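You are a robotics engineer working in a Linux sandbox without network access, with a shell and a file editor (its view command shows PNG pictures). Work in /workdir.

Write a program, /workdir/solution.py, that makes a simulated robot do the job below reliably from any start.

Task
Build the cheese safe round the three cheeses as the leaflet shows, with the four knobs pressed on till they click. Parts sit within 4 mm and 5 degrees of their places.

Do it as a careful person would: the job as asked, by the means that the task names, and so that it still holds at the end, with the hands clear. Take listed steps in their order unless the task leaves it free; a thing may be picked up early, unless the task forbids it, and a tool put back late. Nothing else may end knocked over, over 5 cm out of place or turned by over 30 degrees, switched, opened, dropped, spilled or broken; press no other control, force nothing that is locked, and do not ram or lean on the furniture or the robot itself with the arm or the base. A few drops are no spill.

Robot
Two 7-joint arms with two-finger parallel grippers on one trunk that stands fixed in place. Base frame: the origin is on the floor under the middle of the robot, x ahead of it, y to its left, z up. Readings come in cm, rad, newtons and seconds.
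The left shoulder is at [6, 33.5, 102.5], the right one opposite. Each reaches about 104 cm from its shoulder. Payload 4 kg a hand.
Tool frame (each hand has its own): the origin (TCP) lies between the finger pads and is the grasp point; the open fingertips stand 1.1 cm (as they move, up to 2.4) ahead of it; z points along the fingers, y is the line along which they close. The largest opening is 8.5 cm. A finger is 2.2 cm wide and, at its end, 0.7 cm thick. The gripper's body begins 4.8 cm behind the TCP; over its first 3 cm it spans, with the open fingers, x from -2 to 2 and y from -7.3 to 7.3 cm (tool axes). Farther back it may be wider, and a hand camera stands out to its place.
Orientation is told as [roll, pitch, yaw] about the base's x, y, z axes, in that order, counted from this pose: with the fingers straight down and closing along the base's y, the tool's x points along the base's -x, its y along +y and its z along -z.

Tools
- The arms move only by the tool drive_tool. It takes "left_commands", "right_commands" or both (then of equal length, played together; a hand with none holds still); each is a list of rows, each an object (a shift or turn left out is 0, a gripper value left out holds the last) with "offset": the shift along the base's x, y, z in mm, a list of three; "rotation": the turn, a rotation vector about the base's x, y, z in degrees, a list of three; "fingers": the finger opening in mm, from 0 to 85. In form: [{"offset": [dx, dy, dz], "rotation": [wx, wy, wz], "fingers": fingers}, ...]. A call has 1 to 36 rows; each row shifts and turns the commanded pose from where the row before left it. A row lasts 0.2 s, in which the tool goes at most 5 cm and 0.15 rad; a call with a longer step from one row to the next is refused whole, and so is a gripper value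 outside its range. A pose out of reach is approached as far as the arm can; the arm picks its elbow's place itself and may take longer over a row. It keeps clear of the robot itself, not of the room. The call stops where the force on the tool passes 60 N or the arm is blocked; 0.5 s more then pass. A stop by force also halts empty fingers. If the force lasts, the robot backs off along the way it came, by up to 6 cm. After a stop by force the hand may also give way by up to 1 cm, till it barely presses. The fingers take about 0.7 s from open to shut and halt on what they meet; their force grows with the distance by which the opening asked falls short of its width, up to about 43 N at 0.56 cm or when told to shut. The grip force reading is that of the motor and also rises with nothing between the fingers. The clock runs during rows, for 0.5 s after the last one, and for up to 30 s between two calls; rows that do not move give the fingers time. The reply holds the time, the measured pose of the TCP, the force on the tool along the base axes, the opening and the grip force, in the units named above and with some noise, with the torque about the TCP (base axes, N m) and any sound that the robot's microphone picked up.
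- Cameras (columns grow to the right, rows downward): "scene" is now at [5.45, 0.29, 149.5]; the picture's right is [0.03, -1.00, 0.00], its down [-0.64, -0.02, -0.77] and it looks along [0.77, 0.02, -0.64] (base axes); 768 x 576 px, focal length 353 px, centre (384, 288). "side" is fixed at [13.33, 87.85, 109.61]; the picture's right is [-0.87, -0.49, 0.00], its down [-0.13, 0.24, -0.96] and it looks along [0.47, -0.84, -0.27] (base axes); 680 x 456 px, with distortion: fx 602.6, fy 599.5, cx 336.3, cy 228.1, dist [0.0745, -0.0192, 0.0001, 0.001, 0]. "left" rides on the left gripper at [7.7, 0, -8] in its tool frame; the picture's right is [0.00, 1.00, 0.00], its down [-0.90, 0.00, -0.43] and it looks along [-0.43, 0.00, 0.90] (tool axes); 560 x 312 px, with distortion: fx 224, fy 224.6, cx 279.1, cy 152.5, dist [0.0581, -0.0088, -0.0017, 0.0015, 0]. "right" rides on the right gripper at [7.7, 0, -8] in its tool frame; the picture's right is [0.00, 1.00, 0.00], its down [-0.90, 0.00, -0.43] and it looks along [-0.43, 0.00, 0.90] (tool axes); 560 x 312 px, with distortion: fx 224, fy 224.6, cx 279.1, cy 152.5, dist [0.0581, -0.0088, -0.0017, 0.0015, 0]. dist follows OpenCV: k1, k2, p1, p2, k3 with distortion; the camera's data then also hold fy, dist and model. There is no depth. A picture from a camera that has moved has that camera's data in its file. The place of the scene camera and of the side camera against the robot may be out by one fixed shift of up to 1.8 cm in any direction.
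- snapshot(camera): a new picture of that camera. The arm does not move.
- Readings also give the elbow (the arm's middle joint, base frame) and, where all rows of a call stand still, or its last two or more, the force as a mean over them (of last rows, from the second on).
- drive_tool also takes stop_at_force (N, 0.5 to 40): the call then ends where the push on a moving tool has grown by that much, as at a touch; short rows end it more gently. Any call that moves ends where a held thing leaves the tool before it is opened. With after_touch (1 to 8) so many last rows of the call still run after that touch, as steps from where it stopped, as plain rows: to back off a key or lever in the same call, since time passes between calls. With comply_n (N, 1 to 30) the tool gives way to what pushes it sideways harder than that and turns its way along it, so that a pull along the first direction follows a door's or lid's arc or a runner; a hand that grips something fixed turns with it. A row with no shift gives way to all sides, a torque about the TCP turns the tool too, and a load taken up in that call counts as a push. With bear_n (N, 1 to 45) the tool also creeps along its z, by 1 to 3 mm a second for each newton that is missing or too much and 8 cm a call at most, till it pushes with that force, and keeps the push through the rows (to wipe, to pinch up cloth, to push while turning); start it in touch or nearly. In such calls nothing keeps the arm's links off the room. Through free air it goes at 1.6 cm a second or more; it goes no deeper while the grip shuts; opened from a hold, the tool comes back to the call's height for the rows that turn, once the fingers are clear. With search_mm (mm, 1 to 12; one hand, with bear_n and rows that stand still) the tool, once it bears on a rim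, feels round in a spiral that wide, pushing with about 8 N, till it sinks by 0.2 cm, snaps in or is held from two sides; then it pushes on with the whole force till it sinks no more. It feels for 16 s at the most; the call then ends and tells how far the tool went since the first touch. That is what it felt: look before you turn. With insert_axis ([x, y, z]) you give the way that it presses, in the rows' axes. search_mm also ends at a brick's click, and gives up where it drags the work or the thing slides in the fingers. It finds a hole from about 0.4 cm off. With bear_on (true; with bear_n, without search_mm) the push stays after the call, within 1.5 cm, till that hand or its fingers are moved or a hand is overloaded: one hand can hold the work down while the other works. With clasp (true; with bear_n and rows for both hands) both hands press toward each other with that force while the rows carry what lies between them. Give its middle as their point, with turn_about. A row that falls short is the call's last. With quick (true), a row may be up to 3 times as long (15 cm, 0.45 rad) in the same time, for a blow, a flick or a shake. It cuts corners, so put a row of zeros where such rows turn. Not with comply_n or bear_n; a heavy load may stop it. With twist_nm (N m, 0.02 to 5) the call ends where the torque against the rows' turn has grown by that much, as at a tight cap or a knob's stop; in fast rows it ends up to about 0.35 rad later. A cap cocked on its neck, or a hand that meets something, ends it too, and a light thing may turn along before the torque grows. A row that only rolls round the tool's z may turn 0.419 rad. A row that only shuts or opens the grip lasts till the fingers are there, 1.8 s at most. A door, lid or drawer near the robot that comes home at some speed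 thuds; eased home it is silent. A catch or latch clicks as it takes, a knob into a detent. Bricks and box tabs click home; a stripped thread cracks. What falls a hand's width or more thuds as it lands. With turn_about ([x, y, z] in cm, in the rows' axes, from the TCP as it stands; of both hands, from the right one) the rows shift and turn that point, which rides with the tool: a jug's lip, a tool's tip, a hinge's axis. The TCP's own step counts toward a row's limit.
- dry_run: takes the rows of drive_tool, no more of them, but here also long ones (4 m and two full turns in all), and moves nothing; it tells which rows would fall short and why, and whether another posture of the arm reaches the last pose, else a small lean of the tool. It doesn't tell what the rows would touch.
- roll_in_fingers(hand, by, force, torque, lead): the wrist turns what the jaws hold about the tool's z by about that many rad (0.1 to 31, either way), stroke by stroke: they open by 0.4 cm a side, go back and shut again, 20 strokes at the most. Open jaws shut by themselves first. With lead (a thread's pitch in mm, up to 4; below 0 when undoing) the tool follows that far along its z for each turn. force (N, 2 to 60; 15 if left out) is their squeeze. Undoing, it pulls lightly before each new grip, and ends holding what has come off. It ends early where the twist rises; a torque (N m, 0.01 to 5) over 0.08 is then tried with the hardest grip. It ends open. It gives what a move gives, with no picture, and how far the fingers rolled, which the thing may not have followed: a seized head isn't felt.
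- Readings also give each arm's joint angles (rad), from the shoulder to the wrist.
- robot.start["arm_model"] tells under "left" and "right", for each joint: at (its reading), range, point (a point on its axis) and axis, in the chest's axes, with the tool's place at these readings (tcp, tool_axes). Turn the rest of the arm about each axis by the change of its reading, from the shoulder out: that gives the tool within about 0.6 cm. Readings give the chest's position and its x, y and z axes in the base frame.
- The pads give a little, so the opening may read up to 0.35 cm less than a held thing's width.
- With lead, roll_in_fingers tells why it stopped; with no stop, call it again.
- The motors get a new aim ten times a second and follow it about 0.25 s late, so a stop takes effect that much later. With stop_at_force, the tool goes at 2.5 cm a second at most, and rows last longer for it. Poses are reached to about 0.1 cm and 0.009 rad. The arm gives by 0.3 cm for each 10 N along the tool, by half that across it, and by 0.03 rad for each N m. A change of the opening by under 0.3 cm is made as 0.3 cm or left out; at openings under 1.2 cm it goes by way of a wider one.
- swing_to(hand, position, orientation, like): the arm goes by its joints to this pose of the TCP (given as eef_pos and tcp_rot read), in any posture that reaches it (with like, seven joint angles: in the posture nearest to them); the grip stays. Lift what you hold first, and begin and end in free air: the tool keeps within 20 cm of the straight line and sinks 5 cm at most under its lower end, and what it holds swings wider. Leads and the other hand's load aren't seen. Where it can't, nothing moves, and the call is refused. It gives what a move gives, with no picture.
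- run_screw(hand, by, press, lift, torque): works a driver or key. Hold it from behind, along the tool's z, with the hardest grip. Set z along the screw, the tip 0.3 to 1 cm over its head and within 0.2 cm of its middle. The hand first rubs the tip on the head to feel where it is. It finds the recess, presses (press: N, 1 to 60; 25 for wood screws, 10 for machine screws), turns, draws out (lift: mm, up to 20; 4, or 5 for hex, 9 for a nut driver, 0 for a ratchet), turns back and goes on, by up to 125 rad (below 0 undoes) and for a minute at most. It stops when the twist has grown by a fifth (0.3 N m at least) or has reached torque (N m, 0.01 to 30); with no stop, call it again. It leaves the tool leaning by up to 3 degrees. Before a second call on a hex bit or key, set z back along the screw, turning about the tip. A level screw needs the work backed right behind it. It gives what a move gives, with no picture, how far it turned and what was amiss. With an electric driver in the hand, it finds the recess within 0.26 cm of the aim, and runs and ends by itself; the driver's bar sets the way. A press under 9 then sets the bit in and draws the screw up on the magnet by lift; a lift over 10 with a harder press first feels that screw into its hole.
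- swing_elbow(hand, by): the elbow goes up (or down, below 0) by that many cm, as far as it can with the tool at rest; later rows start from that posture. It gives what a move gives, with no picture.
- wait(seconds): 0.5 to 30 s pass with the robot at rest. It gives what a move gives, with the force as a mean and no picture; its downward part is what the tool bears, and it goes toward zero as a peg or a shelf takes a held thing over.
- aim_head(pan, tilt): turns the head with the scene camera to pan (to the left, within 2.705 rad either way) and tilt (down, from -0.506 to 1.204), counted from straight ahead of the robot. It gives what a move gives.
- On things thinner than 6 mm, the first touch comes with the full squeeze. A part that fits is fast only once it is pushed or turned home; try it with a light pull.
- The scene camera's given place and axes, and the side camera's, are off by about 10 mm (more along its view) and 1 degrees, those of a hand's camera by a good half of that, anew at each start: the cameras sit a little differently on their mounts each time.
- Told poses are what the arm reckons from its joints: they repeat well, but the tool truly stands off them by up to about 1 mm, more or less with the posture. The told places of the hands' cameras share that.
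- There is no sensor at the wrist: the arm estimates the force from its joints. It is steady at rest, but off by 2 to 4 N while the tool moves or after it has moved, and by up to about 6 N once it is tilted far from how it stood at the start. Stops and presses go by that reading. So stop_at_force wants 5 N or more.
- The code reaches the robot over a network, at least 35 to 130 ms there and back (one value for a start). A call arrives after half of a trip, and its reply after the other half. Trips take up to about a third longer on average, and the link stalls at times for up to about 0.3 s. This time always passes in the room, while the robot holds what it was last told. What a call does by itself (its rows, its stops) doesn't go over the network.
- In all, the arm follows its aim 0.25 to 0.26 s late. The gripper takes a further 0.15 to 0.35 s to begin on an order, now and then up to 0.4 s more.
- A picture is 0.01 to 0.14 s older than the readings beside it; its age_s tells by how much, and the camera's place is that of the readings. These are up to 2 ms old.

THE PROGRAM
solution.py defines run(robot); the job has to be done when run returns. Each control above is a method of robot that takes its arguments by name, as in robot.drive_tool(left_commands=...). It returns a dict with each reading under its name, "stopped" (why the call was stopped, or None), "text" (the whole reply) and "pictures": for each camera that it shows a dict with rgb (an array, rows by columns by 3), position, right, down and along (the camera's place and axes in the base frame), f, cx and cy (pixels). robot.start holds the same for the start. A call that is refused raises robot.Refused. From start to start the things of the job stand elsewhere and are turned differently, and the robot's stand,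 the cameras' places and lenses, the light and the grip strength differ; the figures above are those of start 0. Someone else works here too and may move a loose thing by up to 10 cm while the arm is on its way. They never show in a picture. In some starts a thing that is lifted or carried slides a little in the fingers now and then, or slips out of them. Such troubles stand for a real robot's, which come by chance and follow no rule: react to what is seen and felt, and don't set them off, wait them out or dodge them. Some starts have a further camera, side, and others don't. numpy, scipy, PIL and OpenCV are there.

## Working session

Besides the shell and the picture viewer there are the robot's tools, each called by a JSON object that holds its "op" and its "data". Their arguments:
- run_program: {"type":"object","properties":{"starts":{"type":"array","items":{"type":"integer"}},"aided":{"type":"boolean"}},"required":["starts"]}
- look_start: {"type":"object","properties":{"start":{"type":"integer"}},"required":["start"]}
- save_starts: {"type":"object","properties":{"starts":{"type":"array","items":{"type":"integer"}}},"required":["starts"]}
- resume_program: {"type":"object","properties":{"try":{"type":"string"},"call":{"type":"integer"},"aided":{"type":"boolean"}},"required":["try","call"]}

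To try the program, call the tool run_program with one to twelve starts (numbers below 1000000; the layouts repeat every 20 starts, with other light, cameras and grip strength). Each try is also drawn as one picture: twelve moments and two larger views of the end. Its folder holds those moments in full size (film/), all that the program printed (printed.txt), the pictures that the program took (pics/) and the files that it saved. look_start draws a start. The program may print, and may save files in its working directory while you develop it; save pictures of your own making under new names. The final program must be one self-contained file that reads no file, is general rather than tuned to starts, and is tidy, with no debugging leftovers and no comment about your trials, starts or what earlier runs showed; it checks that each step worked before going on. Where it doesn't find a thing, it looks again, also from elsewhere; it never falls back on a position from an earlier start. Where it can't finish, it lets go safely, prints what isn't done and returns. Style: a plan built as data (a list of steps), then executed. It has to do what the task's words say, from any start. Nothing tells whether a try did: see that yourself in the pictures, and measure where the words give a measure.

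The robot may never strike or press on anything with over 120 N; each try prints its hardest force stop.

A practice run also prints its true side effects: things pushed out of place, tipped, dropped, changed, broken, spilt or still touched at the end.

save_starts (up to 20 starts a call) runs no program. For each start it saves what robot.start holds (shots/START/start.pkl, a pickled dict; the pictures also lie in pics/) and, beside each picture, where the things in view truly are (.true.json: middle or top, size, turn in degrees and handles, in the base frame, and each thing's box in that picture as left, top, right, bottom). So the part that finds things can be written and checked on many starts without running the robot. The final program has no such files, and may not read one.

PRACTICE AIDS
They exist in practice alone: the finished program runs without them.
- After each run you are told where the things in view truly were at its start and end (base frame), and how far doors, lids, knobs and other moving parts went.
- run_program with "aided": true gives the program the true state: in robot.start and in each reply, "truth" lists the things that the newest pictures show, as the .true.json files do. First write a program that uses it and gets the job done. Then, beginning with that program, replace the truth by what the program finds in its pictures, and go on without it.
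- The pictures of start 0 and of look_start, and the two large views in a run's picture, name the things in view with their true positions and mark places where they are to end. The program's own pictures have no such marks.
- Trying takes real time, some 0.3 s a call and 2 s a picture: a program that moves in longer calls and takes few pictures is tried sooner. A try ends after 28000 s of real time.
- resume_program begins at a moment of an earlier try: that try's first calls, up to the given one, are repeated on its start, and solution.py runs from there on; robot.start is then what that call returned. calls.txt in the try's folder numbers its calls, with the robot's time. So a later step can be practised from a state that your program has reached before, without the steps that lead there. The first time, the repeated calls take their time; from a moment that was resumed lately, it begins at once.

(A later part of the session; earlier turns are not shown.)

```bash
cd /workdir; wc -l dev/src/*.py; ls dev
```

```text
   87 dev/src/a_geometry.py
  141 dev/src/b_shapes.py
  242 dev/src/c_parts.py
  302 dev/src/d_vision.py
  241 dev/src/e_arm.py
  767 dev/src/f_job.py
   86 dev/src/g_plan.py
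 1866 total
base.py
base2.py
base3.py
bench.py
build.py
cam.py
cases25.py
dims.py
e1.py
e15.py
e2.py
e3.py
e4.py
e5.py
e6.py
e7.py
e8.py
e9.py
ed.py
hooks.py
leaf.py
leaf2.py
leaf3.py
lg.sh
lib.py
mont.py
mount31.pkl
ov.py
reach.py
show.py
src
src_030
src_037
src_042
sum.py
t1.py
t10.py
t11.py
t12.py
t13.py
t14.py
t15.py
t16.py
t17.py
t2.py
t20.py
t21.py
t22.py
t23.py
t24.py
t25.py
t26.py
t27.py
t3.py
t30.py
t31.py
t32.py
t33.py
t34.py
t35.py
t36.py
t37.py
t38.py
t39.py
t4.py
t40.py
t41.py
t42.py
t43.py
t5.py
t6.py
t7.py
t8.py
t9.py
tr.py
truth.py
x.py
x_door.py
x_hem.py
x_par.py
x_tip.py
x_v.py
```

```bash
cd /workdir; cat dev/src/a_geometry.py dev/src/b_shapes.py dev/src/c_parts.py
```

```text
"""Builds the cheese safe round the three cheeses, as its leaflet shows.

Lengths are in cm and angles in degrees. A pose is a 4 x 4 matrix in the base frame.
"""
import copy
import itertools
from dataclasses import dataclass, replace
from functools import cache

import cv2
import numpy as np
from scipy.spatial import ConvexHull
from scipy.spatial.transform import Rotation


# ---------------------------------------------------------------- poses

def shift(x=0.0, y=0.0, z=0.0):
    pose = np.eye(4)
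    pose[:3, 3] = x, y, z
    return pose


def turn(x=0.0, y=0.0, z=0.0):
    """The pose that turns by this rotation vector."""
    pose = np.eye(4)
    pose[:3, :3] = cv2.Rodrigues(np.radians([x, y, z]))[0]
    return pose


def nudge(six):
    return shift(*six[:3]) @ turn(*six[3:])


def inverse(pose):
    return np.linalg.inv(pose)


def apply(pose, points):
    return np.asarray(points, float) @ pose[:3, :3].T + pose[:3, 3]


def rotation_vector(pose):
    return Rotation.from_matrix(pose[:3, :3]).as_rotvec(degrees=True)


def yaw_of(pose):
    """The direction of a pose's x, read from its y so that a lean about y leaves it alone."""
    return np.degrees(np.arctan2(-pose[0, 1], pose[1, 1]))


def at_level(pose, z):
    return shift(z=z - pose[2, 3]) @ pose


def wrap(angle, period=360):
    return (angle + period / 2) % period - period / 2


def apart(a, b):
    """The level distance between two poses."""
    return np.linalg.norm(a[:2, 3] - b[:2, 3])


def unit(vectors):
    return vectors / (np.linalg.norm(vectors, axis=-1, keepdims=True) + 1e-9)


def solve(residuals, spread, start=None, rounds=4):
    """Robust least squares, each unknown held to zero by its prior spread.

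    The residuals are in units of their own error.
    """
    spread = np.asarray(spread, float)
    free = np.flatnonzero(spread)
    x = np.zeros(len(spread)) if start is None else start.copy()
    now = residuals(x)
    slopes = np.stack([(residuals(x + np.eye(len(x))[k] * 0.01) - now) / 0.01 for k in free], 1)
    prior = np.diag(spread[free] ** -2.0)
    for k in range(rounds):
        scale = max(1.0, 1.5 * np.median(abs(now))) if k == 0 else 1.0
        weighted = slopes.T / (1 + (now / scale) ** 2)
        normal = weighted @ slopes + prior
        x[free] -= np.linalg.solve(normal, weighted @ now + prior @ x[free])
        now = residuals(x)
    return x


# ---------------------------------------------------------------- what the parts look like

def oblong(x, y, centre=(0, 0)):
    return np.array([(x, y), (-x, y), (-x, -y), (x, -y)]) / 2 + centre


def circle(radius, centre=(0, 0), count=24):
    angles = np.linspace(0, 2 * np.pi, count, endpoint=False)
    return radius * np.c_[np.cos(angles), np.sin(angles)] + centre


def rounded(side, radius):
    arcs = circle(radius, count=16)
    return np.array([corner + arcs[(4 * k + n) % 16]
                     for k, corner in enumerate(oblong(side - 2 * radius, side - 2 * radius))
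                     for n in range(5)])


def at_height(outline, z):
    return np.c_[outline, np.full(len(outline), z)]


def along(path, step):
    """Evenly spaced points on a path, off its corners, and the path's direction at each."""
    legs = np.diff(path, axis=0)
    ends = np.r_[0, np.cumsum(np.linalg.norm(legs, axis=1))]
    count = max(1, round(ends[-1] / step))
    places = (np.arange(count) + 0.5) * ends[-1] / count
    leg = np.searchsorted(ends, places) - 1
    return path[leg] + unit(legs[leg]) * (places - ends[leg])[:, None], unit(legs[leg])


class Shape:
    """Convex bodies that hide what lies behind them, with the edges and colours that they show."""

    def __init__(self, step=0.5):
        self.step, self.height = step, 0.0
        self.faces, self.clouds, self.lines, self.patches, self.telltales = [], [], [], [], []

    def body(self, corners):
        self.height = max(self.height, corners[:, 2].max())
        self.faces.append(np.unique(ConvexHull(corners).equations.round(5), axis=0))
        return self

    def block(self, outline, bottom, top):
        return self.body(np.r_[at_height(outline, bottom), at_height(outline, top)])

    def line(self, a, b, step=None):
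        self.lines.append(along(np.array([a, b], float), step or self.step))
        return self

    def polygon(self, corners, step=None):
        for a, b in zip(corners, np.roll(corners, -1, 0)):
            self.line(a, b, step)
        return self

    def curve(self, path, step=None):
        self.lines.append(along(np.r_[path, path[:1]], step or self.step))
        return self

    def uprights(self, outline, bottom, top, step=None):
        for x, y in outline:
            self.line((x, y, bottom), (x, y, top), step)
        return self

    def prism(self, outline, bottom, top):
        self.block(outline, bottom, top).uprights(outline, bottom, top)
        return self.polygon(at_height(outline, top)).polygon(at_height(outline, bottom))

    def turned(self, profile, centre=(0, 0), step=None):
        """A round body from its (radius, height) rings; its edge is its outline as seen."""
        rings = lambda count: np.concatenate([at_height(circle(r, centre, count), z) for r, z in profile])
        self.clouds.append((rings(36), step or self.step))
        return self.body(rings(12))

    def patch(self, colour, points, present=True):
        """Points where a colour shows, or where it must have ended."""
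        self.patches.append((colour, np.asarray(points, float), present))
        return self

    def telltale(self, colour, points, present=True):
        """A patch that may be hidden, but where it isn't, tells a true pose from one that looks much like it."""
        self.telltales.append((colour, np.asarray(points, float), present))
        return self

    def moved(self, pose):
        """The same shape in another attitude."""
        shape = Shape(self.step)
        shape.faces = [faces @ inverse(pose) for faces in self.faces]
        shape.clouds = [(apply(pose, cloud), step) for cloud, step in self.clouds]
        shape.lines = [(apply(pose, points), directions @ pose[:3, :3].T) for points, directions in self.lines]
        shape.patches = [(colour, apply(pose, points), present) for colour, points, present in self.patches]
        shape.height = max(cloud[:, 2].max() for cloud, _ in shape.clouds)
        return shape

    def edges(self, eye):
        """Points on the edges, and their directions, for an eye in the shape's own frame."""
        lines = list(self.lines)
        for cloud, step in self.clouds:
            ahead = unit(cloud.mean(0) - eye)
            sideways = np.linalg.svd(ahead[None])[2][1:]
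            flat = (cloud - eye) @ sideways.T / ((cloud - eye) @ ahead)[:, None]
            ring = cv2.convexHull(flat.astype(np.float32), returnPoints=False)[:, 0]
            lines.append(along(cloud[np.r_[ring, ring[0]]], step))
        return tuple(np.concatenate(column) for column in zip(*lines))

    def hides(self, eye, points, margin):
        """Which points the bodies, grown by the margin, hide from the eye."""
        hidden = np.zeros(len(points), bool)
        for faces in self.faces:
            height = faces[:, :3] @ eye + faces[:, 3] - margin
            rate = (points - eye) @ faces[:, :3].T
            crossing = -height / np.where(abs(rate) < 1e-9, 1e-9, rate)
            enters = np.where(rate < 0, crossing, 0).max(1)
            leaves = np.where(rate >= 0, crossing, 1).min(1)
            hidden |= enters < np.minimum(leaves, 1)
        return hidden

    def holds(self, points, margin):
        """Whether any of the points lies within the margin of a body."""
        return any(((points @ faces[:, :3].T + faces[:, 3]).max(1) < margin).any() for faces in self.faces)


class Assembly:
    """Shapes fixed to each other. The last flat one among them lends its colours to a search."""

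    def __init__(self, members):
        self.members = members
        shape, pose = max(members, key=lambda member: ("oak" in (p[0] for p in member[0].patches), member[1][2, 3]))
        self.patches = [(colour, apply(pose, points), present) for colour, points, present in shape.patches]

    def edges(self, eye):
        found = [(shape.edges(apply(inverse(pose), eye)), pose) for shape, pose in self.members]
        return (np.concatenate([apply(pose, points) for (points, _), pose in found]),
                np.concatenate([directions @ pose[:3, :3].T for (_, directions), pose in found]))

    def hides(self, eye, points, margin):
        return np.any([shape.hides(apply(inverse(pose), eye), apply(inverse(pose), points), margin)
                       for shape, pose in self.members], 0)


# A part's frame has its origin under its middle and z up. In the safe, x points to the back
# and y to the left, as the robot sees it.

TABLE = 74.0
TRAY = TABLE + 0.4
FLOOR_HEIGHT = 2.6
SOCKETS = oblong(14.4, 14.4)
TENON, POST_TOP, PIN_TIP = 1.7, 11.7, 14.1
PIN = (0.6, 0.6)
ROOF_HOLES = oblong(15.6, 15.6)
ROOF_THICKNESS = 1.2


def floor_shape():
    outline = rounded(19.0, 0.9)
    shape = Shape(1.5).block(outline, 0, FLOOR_HEIGHT).curve(at_height(outline, FLOOR_HEIGHT))
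    for centre in SOCKETS:
        shape.polygon(at_height(oblong(1.26, 1.26, centre), FLOOR_HEIGHT), 0.35)
    shape.patch("dark", at_height(SOCKETS, FLOOR_HEIGHT))
    return shape.patch("oak", at_height(np.r_[circle(7.5, count=4), circle(3.5, count=4)], FLOOR_HEIGHT))


def post_shape():
    """The pin stands toward +x and +y, the grooves face -x and -y."""
    h, g, d = 1.1, 0.34, 0.5
    outline = np.array([(h, h), (-h, h), (-h, g), (-d, g), (-d, -g), (-h, -g), (-h, -h),
                        (-g, -h), (-g, -d), (g, -d), (g, -h), (h, -h)])
    body = oblong(2 * h, 2 * h)
    shape = Shape(0.4).block(body, TENON, POST_TOP).polygon(at_height(outline, POST_TOP))
    shape.uprights([c for c in outline if abs(c).max() == h], TENON, POST_TOP, 0.9)
    shape.polygon(at_height(body, TENON))
    shape.turned([(0.4, POST_TOP), (0.4, PIN_TIP - 0.4), (0.22, PIN_TIP)], PIN, 0.3)
    shape.patch("walnut", at_height([(0.75, -0.75), (-0.75, 0.75), (-0.75, -0.75), (-0.1, -0.1)], POST_TOP))
    return shape.patch("beech", [(*PIN, PIN_TIP - 0.9)])


def pane_shape(height, colour, depth):
    outline = oblong(0.48, 13.24)
    shape = Shape(0.8).block(outline, 0, height).uprights(outline, height - 6, height)
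    shape.polygon(at_height(outline, height))
    for y in (-6.62, 6.62):
        shape.line((-0.2, y, height), (0.2, y, height), 0.08)
    for y in (-6.2, -5.8, 5.8, 6.2):
        shape.telltale(colour, [(0, y, height)])
    shape.patch(colour, [(0, y, height - depth) for y in (-6, -3, 0, 3, 6)])
    return shape.patch(colour, [(0, y, height) for y in (-7.6, 7.6)], present=False)


def face_shape(height):
    """A pane as it shows from the side, with its window of gauze."""
    shape = Shape(0.6).prism(oblong(0.48, 13.24), 0, height)
    for x in (-0.24, 0.24):
        shape.polygon(np.c_[np.full(4, x), oblong(10.44, 7.0, (0, 4.9))])
    return shape


def dome(radius, height, fillet):
    return [(radius - fillet * (1 - np.cos(a)), height - fillet * (1 - np.sin(a)))
            for a in np.linspace(0, np.pi / 2, 5)]


def knob_shape():
    shape = Shape(0.22).turned([(0.92, 0), (1.03, 0.2)] + dome(1.03, 1.95, 0.52))
    shape.curve(at_height(circle(0.47), 0))
    return shape.patch("brass", at_height(circle(0.5, count=5), 1.0))


def roof_shape():
    outline = rounded(18.2, 0.8)
    shape = Shape(1.2).block(outline, 0, ROOF_THICKNESS).curve(at_height(outline, ROOF_THICKNESS))
    for centre in ROOF_HOLES:
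        shape.curve(at_height(circle(0.48, centre), ROOF_THICKNESS), 0.3)
    shape.polygon(at_height(oblong(0.83, 13.6, (-7.2, 0)), ROOF_THICKNESS), 0.7)
    shape.turned([(1.2, 2.1), (1.49, 2.4)] + dome(1.49, 4.2, 0.45), step=0.5)
    shape.patch("oak", at_height(oblong(9, 11), ROOF_THICKNESS))
    return shape.patch("walnut", [(0, 0, 3)])


def camembert_shape():
    shape = Shape(0.4).turned([(2.62, 0), (2.69, 0.1)] + dome(2.69, 2.57, 0.2))
    shape.patch("white", at_height(circle(1.7, count=6), 2.5))
    return shape.patch("white", at_height(circle(3.8, count=8), 2.5), present=False)


def wedge_shape():
    """The tip points to -x."""
    outline = np.array([(-2.59, 0.21), (-2.59, -0.21)] +
                       [(2.59 - 0.23 * s * s, 1.78 * s) for s in np.linspace(-1, 1, 5)])
    shape = Shape(0.35).block(outline, 0, 3.2).uprights(outline[[0, 1, 2, -1]], 0, 3.2, 0.6)
    shape.polygon(at_height(outline, 3.2)).polygon(at_height(outline, 0), 0.6)
    shape.patch("cream", [(-1.3, 0, 3.2), (-0.3, 0, 3.2), (0.7, 0, 3.2), (1.7, 0.7, 3.2), (1.7, -0.7, 3.2)])
    return shape.patch("cream", at_height(circle(3.8, count=8), 3.2), present=False)


def gouda_shape():
    """The waxed end points to +x."""
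    outline = oblong(4.6, 2.8)
    shape = Shape(0.35).block(outline, 0, 2.6).uprights(outline, 0, 2.6, 0.6)
    shape.polygon(at_height(outline, 2.6)).polygon(at_height(outline, 0), 0.6)
    for end in (2.3, -2.3):
        shape.telltale("wax", [(end, y, z) for y in (-0.6, 0.6) for z in (1.0, 1.4)], present=end > 0)
    return shape.patch("yellow", at_height(oblong(3, 1.4), 2.6))


def rack_shape():
    """The rack for the posts, the cleats for the panes behind it, and the rim of the tray round both."""
    outline, top = oblong(3.2, 20), 1.35
    shape = Shape(0.8).block(outline, 0, top).polygon(at_height(outline, top))
    for y in (-7.8, -2.6, 2.6, 7.8):
        shape.polygon(at_height(oblong(1.33, 1.33, (0, y)), top), 0.4)
    for centre in itertools.product((6.1, 10.1, 14.1, 18.1), (-4.2, 4.2)):
        shape.block(oblong(2.0, 1.7, centre), 0, 1.8)
    for x, y in ((-9.7, -11.8), (21.1, 11.8)):
        shape.block(oblong(0.6, 24, (x, 0)), 0, 0.8).block(oblong(31, 0.6, (5.7, y)), 0, 0.8)
    return shape.patch("beech", [(0, y, top) for y in (-5.2, 0, 5.2)])


def pad_reach(opening):
    """How far the fingertips stand ahead of the TCP."""
    return np.sqrt(5.7 ** 2 - (opening / 2 - 0.5) ** 2) - 3.35


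def finger_shape(opening):
    """The fingers and their links in the tool's frame, as far as the hand's camera sees them."""
    shape, tip, inner = Shape(), pad_reach(opening), opening / 2
    for side in (1, -1):
        shape.block(oblong(2.2, 1.4, (0, side * (inner + 0.85))), tip - 3.8, tip)
        shape.block(oblong(3.9, 4.6, (0, side * (inner + 2.3))), -9, tip - 3.6)
    return shape


@cache
def hand_points(opening):
    """Points all over the hand, in the tool's frame."""
    tip, inner = pad_reach(opening), opening / 2
    knuckle = np.array([inner + 2.55, tip - 5.1])
    links = [((inner + 0.35, tip - 0.3), (inner + 0.7, tip - 0.9), 0.35, 1.1),
             ((inner + 0.7, tip - 0.9), (inner + 0.7, tip - 3.7), 0.7, 1.1),
             ((inner + 0.8, tip - 3.9), knuckle, 0.6, 1.4),
             (knuckle, (5.5 + 0.08 * opening, -6.4 - 0.27 * opening), 0.6, 1.4),
             ((inner + 0.75, tip - 4.45), (1.3, -7.7), 0.6, 2.0)]
    half = [(x, y, z) for a, b, radius, depth in links for centre in np.linspace(a, b, 6)
            for y, z in circle(radius, centre, 8) for x in np.linspace(-depth, depth, int(depth / 0.3) + 2)]
    for box in (((-5.5, 0, -12), (4, 4.5, -8)), ((6.3, 0, -11.7), (10, 1.3, -8)), ((3, 0, -17), (8, 4.8, -13))):
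        half += itertools.product(*(np.linspace(a, b, int((b - a) / 0.9) + 2) for a, b in zip(*box)))
    wrist = [at_height(circle(4.7), z) for z in np.arange(-13, -32, -1.5)]
    return np.concatenate([half, np.array(half) * (1, -1, 1), *wrist])


LEANS = (0, 5, 10, 15, 20, 25, 30)
SEEN = 0.42     # the least support that counts as a sighting


@dataclass(frozen=True)
class Kind:
    """A kind of part, and how it is handled."""
    name: str
    shape: Shape
    hand: str
    count: int
    period: float           # the turn after which it looks the same; 0 if it is round
    yaw_step: float         # of the search
    evidence: float = SEEN  # the support that it takes where it stands; a plain shape needs more
    hold: float = 0.0       # the height at which the pads take it
    bite: float = 0.0       # how far the fingertips reach below that
    width: float = 0.0      # between the pads
    headings: tuple = ()    # where on it the hand's camera may stand
    leans: tuple = LEANS    # how far the hand may raise its camera's side
    pitches: tuple = (0,)   # how far it may lean sideways to reach a thin part
    face: Shape = None      # of a pane, which the camera of the hand that holds it sees edge on only
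    ways: tuple = (0,)      # the turns in which it may be seated
    play: float = 1.8       # how much wider the fingers open round it
    soft: float = 0.0       # if a firm grip would dent it: the force that carries it, in newtons
    stands: float = 0.0     # how far it rises till it is free of what it stands in
    entry: float = 0.0      # the height over its seat at which it meets the safe
    glance: tuple = (0, 0, 7)   # from there: toward the camera, sideways and up, for the last look
    wobble: float = 0.0     # how far it may lean where it stands
    fallen: bool = False    # whether this is how it lies after a fall

    @property
    def doubt(self):
        """How far off a first guess at a standing part may be."""
        return np.array([0.5, 0.5, 0.1, self.wobble, self.wobble, 4 * (self.period > 0)])

    @property
    def reach_over(self):
        """How far the fingertips reach below its top."""
        return self.shape.height - self.hold + self.bite

    def handle(self, pose):
        """The upright frame at the point where the pads take a part that has this pose."""
        return shift(*apply(pose, (0, 0, self.hold))) @ turn(z=yaw_of(pose))

    def sits(self, place, seen):
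        """Whether it is seen on its seat. Only a cheese can stand a little off; the rest fit or don't."""
        off = inverse(self.handle(place)) @ self.handle(seen)
        aside = abs(off[0, 3]) if self.face else np.linalg.norm(off[:2, 3])
        return aside < (0.22 if self.soft else 0.6) and abs(off[2, 3]) < 0.45 and abs(yaw_of(off)) < 3

    def around(self, guess):
        """Poses to fit from. A pane's long edges fit nearly as well anywhere along it."""
        ways = itertools.product((0, 0.3, -0.3, 0.6, -0.6), range(-5, 6)) if self.face else [(0, 0)]
        return [guess @ shift(*way) for way in ways]

    def attitudes(self, about=0.0):
        return [turn(z=about + yaw) for yaw in np.arange(-self.period / 2, self.period / 2, self.yaw_step)] or [np.eye(4)]

    def grip(self, heading, lean):
        """The tool in the part's frame. A leaning hand takes it higher, to keep its tips off the ground."""
        height = self.hold + min(np.sin(np.radians(abs(lean))), self.bite - 0.2)
        return hand_pose((0, 0, height), heading, lean) @ shift(z=self.bite - pad_reach(self.width))


def every(step):
    return tuple(range(0, 360, step))


FLOOR = Kind("floor", floor_shape(), "right", 1, 90, 4)
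POST = Kind("post", post_shape(), "right", 4, 360, 15, hold=10.0, bite=1.5, width=2.2, headings=every(90),
            stands=2.2, entry=TENON, glance=(-1.5, 0, 2.5), wobble=2)
PANEL = Kind("panel", pane_shape(9.8, "ivory", 0.05), "right", 3, 180, 3, evidence=0.6, hold=9.2, bite=0.7, width=0.48,
             headings=(90, 270), pitches=(0, 3, -3, 6, -6, 9, -9), face=face_shape(9.8),
             ways=(0, 180), play=1.2, stands=2.5, entry=10.0, glance=(0, 3.5, 3), wobble=2)
DOOR = replace(PANEL, name="door", shape=pane_shape(13.4, "green", 0.8), face=face_shape(13.4), count=1, hold=12.7,
               bite=0.8, ways=(0,), play=1.8, entry=11.2, glance=(0, 3.5, 2), wobble=4)
KNOB = Kind("knob", knob_shape(), "right", 4, 0, 360, hold=1.1, bite=0.7, width=2.04, headings=every(45),
            ways=every(30), entry=1.2, glance=(-2.5, 0, 1.5))
ROOF = Kind("roof", roof_shape(), "left", 1, 360, 4, hold=3.1, bite=1.1, width=2.98, headings=every(90),
            entry=2.4, glance=(0, 15, 1.5))
CAMEMBERT = Kind("camembert", camembert_shape(), "left", 1, 0, 360, hold=1.7, bite=0.8, width=5.3,
                 headings=every(45), ways=every(30), soft=1.6)
WEDGE = Kind("wedge", wedge_shape(), "left", 1, 360, 10, hold=1.9, bite=1.0, width=5.2, headings=(90, 270),
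             soft=1.2)
GOUDA = Kind("gouda", gouda_shape(), "left", 1, 360, 10, hold=1.7, bite=0.8, width=2.8, headings=(0, 180),
             soft=1.2)
UPTURNED_KNOB = replace(KNOB, shape=KNOB.shape.moved(shift(z=1.95) @ turn(y=180)), hold=1.05, leans=(-30, 0, 42),
                        wobble=8, fallen=True)
LYING_KNOB = replace(UPTURNED_KNOB, shape=KNOB.shape.moved(shift(-0.97, 0, 1.03) @ turn(y=90)), period=360, yaw_step=15,
                     headings=every(90), wobble=0)
RACK = rack_shape()
PARTS = (POST, KNOB, DOOR, PANEL, ROOF, GOUDA, CAMEMBERT, WEDGE)
```

```bash
cd /workdir; cat dev/src/d_vision.py
```

```text
# ---------------------------------------------------------------- seeing

EDGE_ERROR = 0.5    # pixels
FAINT_EDGE = 0.02   # change per pixel, as a share of the brightness
BEARINGS = 12       # the edge directions that the search tells apart

# The bounds of log(red / green), log(green / blue) and log(brightness / that of the wood in view).
COLOURS = {"dark": ((-9, -9, -9), (9, 9, -0.7)),
           "oak": ((0.2, 0.33, -0.6), (0.45, 0.7, 0.3)),
           "walnut": ((0.19, 0.13, -2.6), (1.0, 0.9, -0.38)),
           "beech": ((0.08, 0.22, -0.7), (0.28, 0.55, 0.45)),
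           "ivory": ((0.0, 0.04, 0.15), (0.13, 0.26, 1.0)),
           "green": ((-1.5, -0.1, -2.5), (-0.15, 1.5, 0.1)),
           "brass": ((0.0, 0.75, -1.3), (0.6, 9, 0.4)),
           "white": ((0.0, 0.0, 0.12), (0.12, 0.13, 1.0)),
           "cream": ((-0.03, 0.14, -0.03), (0.14, 0.42, 0.9)),
           "yellow": ((0.0, 0.55, -0.2), (0.36, 1.4, 0.7)),
           "wax": ((0.8, -9, -9), (9, 0.5, 0.0))}


def sample(image, pixels, outside=0):
    return cv2.remap(image, pixels.astype(np.float32), None, cv2.INTER_LINEAR, borderValue=(outside,) * 3)


def tones_of(image):
    """Each pixel in the terms of COLOURS."""
    smooth = cv2.GaussianBlur(image, (0, 0), 0.6) + 4
    red, green, blue = np.log(smooth).transpose(2, 0, 1)
    tones = np.dstack([red - green, green - blue, np.log(smooth.mean(2))])
    wood = (tones[..., 0] > 0.08) & (tones[..., 1] > 0.28) & (tones[..., 2] > np.percentile(tones[..., 2], 30))
    tones[..., 2] -= min(np.median(tones[..., 2][wood]) if wood.any() else 5.0, 5.2)
    return tones


def edginess_of(image):
    """For each direction and pixel, how clearly an edge runs there, from 0 to 1."""
    smooth = cv2.GaussianBlur(image, (0, 0), 0.7)
    faint = 1.5 * FAINT_EDGE * (np.linalg.norm(cv2.blur(smooth, (5, 5)), axis=2) + 60)
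    dx, dy = (cv2.Sobel(smooth, -1, k, 1 - k, scale=1 / 8) for k in (1, 0))
    xx, xy, yy = (cv2.GaussianBlur((a * b).sum(2), (0, 0), 0.8) for a, b in ((dx, dx), (dx, dy), (dy, dy)))
    angles = np.arange(BEARINGS, dtype=np.float32)[:, None, None] * 2 * np.pi / BEARINGS
    return np.maximum((xx - yy) * np.cos(angles) + 2 * xy * np.sin(angles), 0) / (xx + yy + faint ** 2)


class View:
    """One picture and its camera. `blockers` are the (shape, pose) pairs that may hide things.

    Without a calibrated mount the view is rough: things may seem to stand higher or lower than they do.
    """

    def __init__(self, picture, mount=None, fingers=()):
        self.image = picture["rgb"].astype(np.float32)
        self.size = np.array(self.image.shape[1::-1])
        self.told = shift(*picture["position"])
        self.told[:3, :3] = np.array([picture["right"], picture["down"], picture["along"]]).T
        self.rough = mount is None
        self.camera = self.told if self.rough else self.told @ mount
        self.focal = np.array([picture["f"], picture.get("fy", picture["f"])])
        self.centre = np.array([picture["cx"], picture["cy"]])
        self.distortion = picture.get("dist", np.zeros(5))
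        self.fingers = self.blockers = list(fingers)
        self.tones, self.edginess = tones_of(self.image), edginess_of(self.image)

    @property
    def eye(self):
        return self.camera[:3, 3]

    def among(self, blockers):
        """The same view, with more things in it that may hide a shape."""
        view = copy.copy(self)
        view.blockers = self.blockers + list(blockers)
        return view

    def from_hand(self):
        """The same view in the frame of the tool that carries the camera."""
        view, (fingers, tool) = copy.copy(self), self.fingers[0]
        view.camera = inverse(tool) @ self.camera
        view.fingers = view.blockers = [(fingers, np.eye(4))]
        return view

    def project(self, points, camera=None):
        camera = self.camera if camera is None else camera
        local = (points - camera[:3, 3]) @ camera[:3, :3]
        depth = np.maximum(local[..., 2], 1e-3)
        x, y = local[..., 0] / depth, local[..., 1] / depth
        k1, k2, p1, p2, _ = self.distortion
        r2 = np.minimum(x * x + y * y, 3.0)
        swell = 1 + r2 * (k1 + k2 * r2)
        return np.stack([x * swell + 2 * p1 * x * y + p2 * (r2 + 2 * x * x),
                         y * swell + 2 * p2 * x * y + p1 * (r2 + 2 * y * y)], -1) * self.focal + self.centre

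    def unhidden(self, shape, pose, points):
        """Which of a shape's own points neither it nor anything else hides."""
        clear = ~shape.hides(apply(inverse(pose), self.eye), points, -0.02)
        for other, place in self.blockers:
            local = inverse(place)
            clear &= ~other.hides(apply(local, self.eye), apply(local @ pose, points), 0.12)
        return clear

    def edges(self, shape, pose):
        """The visible edge points of a shape, their pixels and the normals there."""
        points, directions = shape.edges(apply(inverse(pose), self.eye))
        pixels = self.project(apply(pose, points))
        run = self.project(apply(pose, points + 0.05 * directions)) - pixels
        keep = self.unhidden(shape, pose, points) & ((pixels > 3) & (pixels < self.size - 4)).all(1)
        return points[keep], pixels[keep], unit(run[keep]) @ np.array([[0, 1.0], [-1, 0]])

    def likeness(self, colour, points):
        """How well the picture has this colour at these points, from 0 to 1."""
        tones = sample(self.tones, self.project(points), outside=99)
        low, high = COLOURS[colour]
        beyond = (tones - np.clip(tones, low, high)) / (0.05, 0.07, 0.15)
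        likeness = np.exp(-0.5 * (beyond ** 2).sum(-1))
        for shape, pose in self.fingers:
            alike, local = likeness > 0.05, inverse(pose)
            likeness[alike] *= ~shape.hides(apply(local, self.eye), apply(local, points[alike]), 0)
        return likeness


class Marks:
    """Where the edges of a shape were found in a view, within `reach` pixels of a pose."""

    def __init__(self, view, shape, pose, reach):
        self.view = view
        self.points, pixels, self.normals = view.edges(shape, pose)
        self.tried = len(pixels)
        offsets, found = self.trace(pixels, reach) if self.tried else (np.zeros(0), np.zeros(0, bool))
        self.places = ((pixels * self.normals).sum(1) + offsets)[found]
        self.points, self.normals = self.points[found], self.normals[found]

    def trace(self, pixels, reach):
        steps = np.arange(-reach - 1.5, reach + 1.6, 0.5)
        across = pixels[:, None] + steps[:, None] * self.normals[:, None]
        sideways = self.normals[:, None, ::-1] * (1, -1)
        colours = sum(sample(self.view.image, across + k * sideways) for k in (-1, 0, 1)) / 3
        slope = np.linalg.norm(colours[:, 4:] - colours[:, :-4], axis=2) / 2
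        before, here, after = slope[:, :-2], slope[:, 1:-1], slope[:, 2:]
        steps = steps[3:-3]
        peaks = np.where((here >= before) & (here > after), here, 0)
        best = (peaks * np.exp(-(steps / reach) ** 2)).argmax(1)
        before, here, after, peak = (a[np.arange(len(best)), best] for a in (before, here, after, peaks))
        between = 0.25 * (before - after) / np.minimum(before - 2 * here + after, -1e-6)
        brightness = np.linalg.norm(colours, axis=2).mean(1) + 60
        return steps[best] + np.clip(between, -0.5, 0.5), peak > FAINT_EDGE * brightness

    def errors(self, pose, camera=None):
        pixels = self.view.project(apply(pose, self.points), camera)
        return ((pixels * self.normals).sum(1) - self.places) / EDGE_ERROR


@dataclass
class Sighting:
    pose: np.ndarray
    support: float      # the share of the expected edges that were found


def best(sightings):
    return max(sightings, key=lambda seen: seen.support)


def fit(views, shape, pose, spread, pivot=None, reaches=(4, 3, 2, 2)):
    """Moves a shape onto the edges in the views, by about `spread` in the pivot's frame."""
    pivot = pose if pivot is None else pivot
    local = inverse(pivot) @ pose
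    total = np.zeros(6)
    for reach in reaches:
        marks = [Marks(view, shape, pivot @ nudge(total) @ local, reach) for view in views]
        errors = lambda six: np.concatenate([m.errors(pivot @ nudge(six) @ local) for m in marks])
        if sum(len(m.places) for m in marks) < 8:
            return Sighting(pose, 0.0)
        total = solve(errors, spread, start=total)
    support = np.exp(-errors(total) ** 2 / 4).sum() / sum(m.tried for m in marks)
    return Sighting(pivot @ nudge(total) @ local, support)


def best_fit(views, shape, poses, spread, pivot=None):
    """Fits from each pose, then from beside the best so far, which may have caught on the wrong edges."""
    seen = best(fit(views, shape, pose, spread, pivot) for pose in poses)
    for axis, sign in itertools.product((5, 0, 1, 2), (0.6, -0.6)):
        if spread[axis] > 0.15:
            about = seen.pose if pivot is None else pivot
            beside = about @ nudge(sign * np.eye(6)[axis] * spread) @ inverse(about) @ seen.pose
            other = fit(views, shape, beside, spread, pivot)
            seen = other if other.support > seen.support + 0.01 else seen
    return seen


def colour_match(view, shape, pose):
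    def share(colour, points, present):
        likeness = view.likeness(colour, apply(pose, points)[None]).mean()
        return likeness if present else 1 - 0.5 * likeness

    telltales = [0.5 + 0.5 * share(*patch) for patch in shape.telltales if view.unhidden(shape, pose, patch[1]).all()]
    return np.prod([share(*patch) for patch in shape.patches]) ** (1 / len(shape.patches)) * np.prod(telltales)


def in_frame(view, shape, pose):
    """The share of a shape's edges that lies inside the picture."""
    pixels = view.project(apply(pose, shape.edges(apply(inverse(pose), view.eye))[0]))
    return ((pixels > 3) & (pixels < view.size - 4)).all(1).mean()


def search(view, shape, centre, radius, attitudes, count):
    """The likeliest rough poses of a shape that rests in one of the attitudes near the centre."""
    distance = np.linalg.norm(view.eye - centre)
    step = 1.5 * distance / view.focal[0]
    inner = int(radius / step)
    rim = int(max(np.linalg.norm(points, axis=1).max() for _, points, _ in shape.patches) / step) + 1
    ticks = np.arange(-inner - rim, inner + rim + 1) * step
    grid = np.dstack(np.meshgrid(ticks, ticks, 0, indexing="ij")) + centre

    @cache
    def plan(colour, height):
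        return view.likeness(colour, grid + (0, 0, height))

    span, found = 2 * inner + 1, []
    for attitude in attitudes:
        colours = 1
        for colour, points, present in shape.patches:
            share = 0
            for x, y, z in apply(attitude, points):
                i, j = rim + round(x / step), rim + round(y / step)
                share += plan(colour, round(z, 1))[i:i + span, j:j + span] / len(points)
            colours *= np.maximum(share if present else 1 - 0.5 * share, 0) ** (1 / len(shape.patches))
        likely = colours > max(0.5, 0.7 * colours.max())
        places, colours = grid[rim:-rim, rim:-rim][likely], colours[likely]
        tiles = np.round((places - centre)[:, :2] / (0.25 * distance)) @ (1, 1000)
        for tile in np.unique(tiles):
            here = places[tiles == tile]
            scores = edge_match(view, shape, attitude, here) * colours[tiles == tile]
            found += [(scores[k], shift(*here[k]) @ attitude) for k in peaks(scores, here, count)]
    poses = []
    for score, pose in sorted(found, key=lambda entry: -entry[0]):
        if score > 0.1 and all(apart(pose, p) > 1 or np.trace(pose.T[:3, :3] @ p[:3, :3]) < 2.99 for p in poses):
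            poses.append(pose)
            if len(poses) == count:
                break
    return poses


def edge_match(view, shape, attitude, places):
    """How well a shape's edges lie on the picture's, at each of some places near each other."""
    points, _, normals = view.edges(shape, shift(*places.mean(0)) @ attitude)
    if len(points) < 8:
        return np.zeros(len(places))
    some = slice(None, None, len(points) // 70 + 1)
    pixels = view.project(places[:, None] + apply(attitude, points[some]))
    column, row = np.clip(pixels.round().astype(int), 0, view.size - 1).transpose(2, 0, 1)
    bearing = np.round(np.arctan2(normals[some, 1], normals[some, 0]) / np.pi * BEARINGS).astype(int) % BEARINGS
    return view.edginess[bearing, row, column].mean(1)


def peaks(scores, places, count):
    scores = scores.copy()
    while count and scores.max() > 0:
        best = scores.argmax()
        scores[np.linalg.norm(places - places[best], axis=1) < 1] = 0
        count -= 1
        yield best


def overlaps(shape, pose, others):
    """Whether a shape would stand in the place of one of the other (shape, pose) pairs."""
    points = apply(pose, np.concatenate([points for _, points, present in shape.patches if present]))
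    return any(other.holds(apply(inverse(place), points), 0.35) for other, place in others)


def judge(view, kind, pose):
    """Fits a part that stands about there, and scores it by its edges and colours."""
    shape = kind.shape
    seen = fit([view], shape, pose, kind.doubt, shift(*apply(pose, shape.patches[0][1]).mean(0)), (3, 2, 2))
    seen.support *= np.sqrt(colour_match(view, shape, seen.pose)) * min(1, in_frame(view, shape, seen.pose) / 0.85)
    return seen


def detect(view, kind, centre, radius, count=1, guesses=(), attitudes=None):
    """Searches, fits and ranks: the best distinct sightings of a kind of part."""
    attitudes = attitudes or kind.attitudes()
    poses = [*guesses, *search(view, kind.shape, np.asarray(centre, float), radius, attitudes, 8 * count + 12)]
    distinct = []
    for seen in sorted((judge(view, kind, pose) for pose in poses), key=lambda s: -s.support):
        if len(distinct) < count and not overlaps(kind.shape, seen.pose, [(kind.shape, s.pose) for s in distinct]):
            beside = [at_level(kind.handle(seen.pose), centre[2]) @ shift(*way)
                      for way in np.r_[circle(0.3, count=4), circle(0.7, count=4)]]
            distinct.append(best([seen] + [judge(view, kind, pose) for pose in beside]))
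    return distinct


def calibrate(views, shape, poses):
    """How a hand's camera truly sits on its mount, and the pose of the level shape that the views show."""
    marks = [Marks(view, shape, pose, 2) for view, pose in zip(views, poses)]
    guess = shift(*np.mean([pose[:2, 3] for pose in poses], 0), TABLE) @ turn(z=yaw_of(poses[0]))

    def errors(x):
        return np.concatenate([m.errors(shift(*x[12 + 3 * k:15 + 3 * k]) @ guess @ nudge(x[6:12]),
                                        m.view.told @ nudge(x[:6])) for k, m in enumerate(marks)])

    spread = np.array([0.6, 0.6, 1.2] + [0.7] * 3 + [2, 2, 0.05, 0, 0, 3] + [0.025] * (3 * len(views)))
    x = solve(errors, spread, start=solve(lambda x: errors(x) / 30, spread * 30), rounds=8)
    return nudge(x[:6]), guess @ nudge(x[6:12]), abs(x[12:]).max()
```

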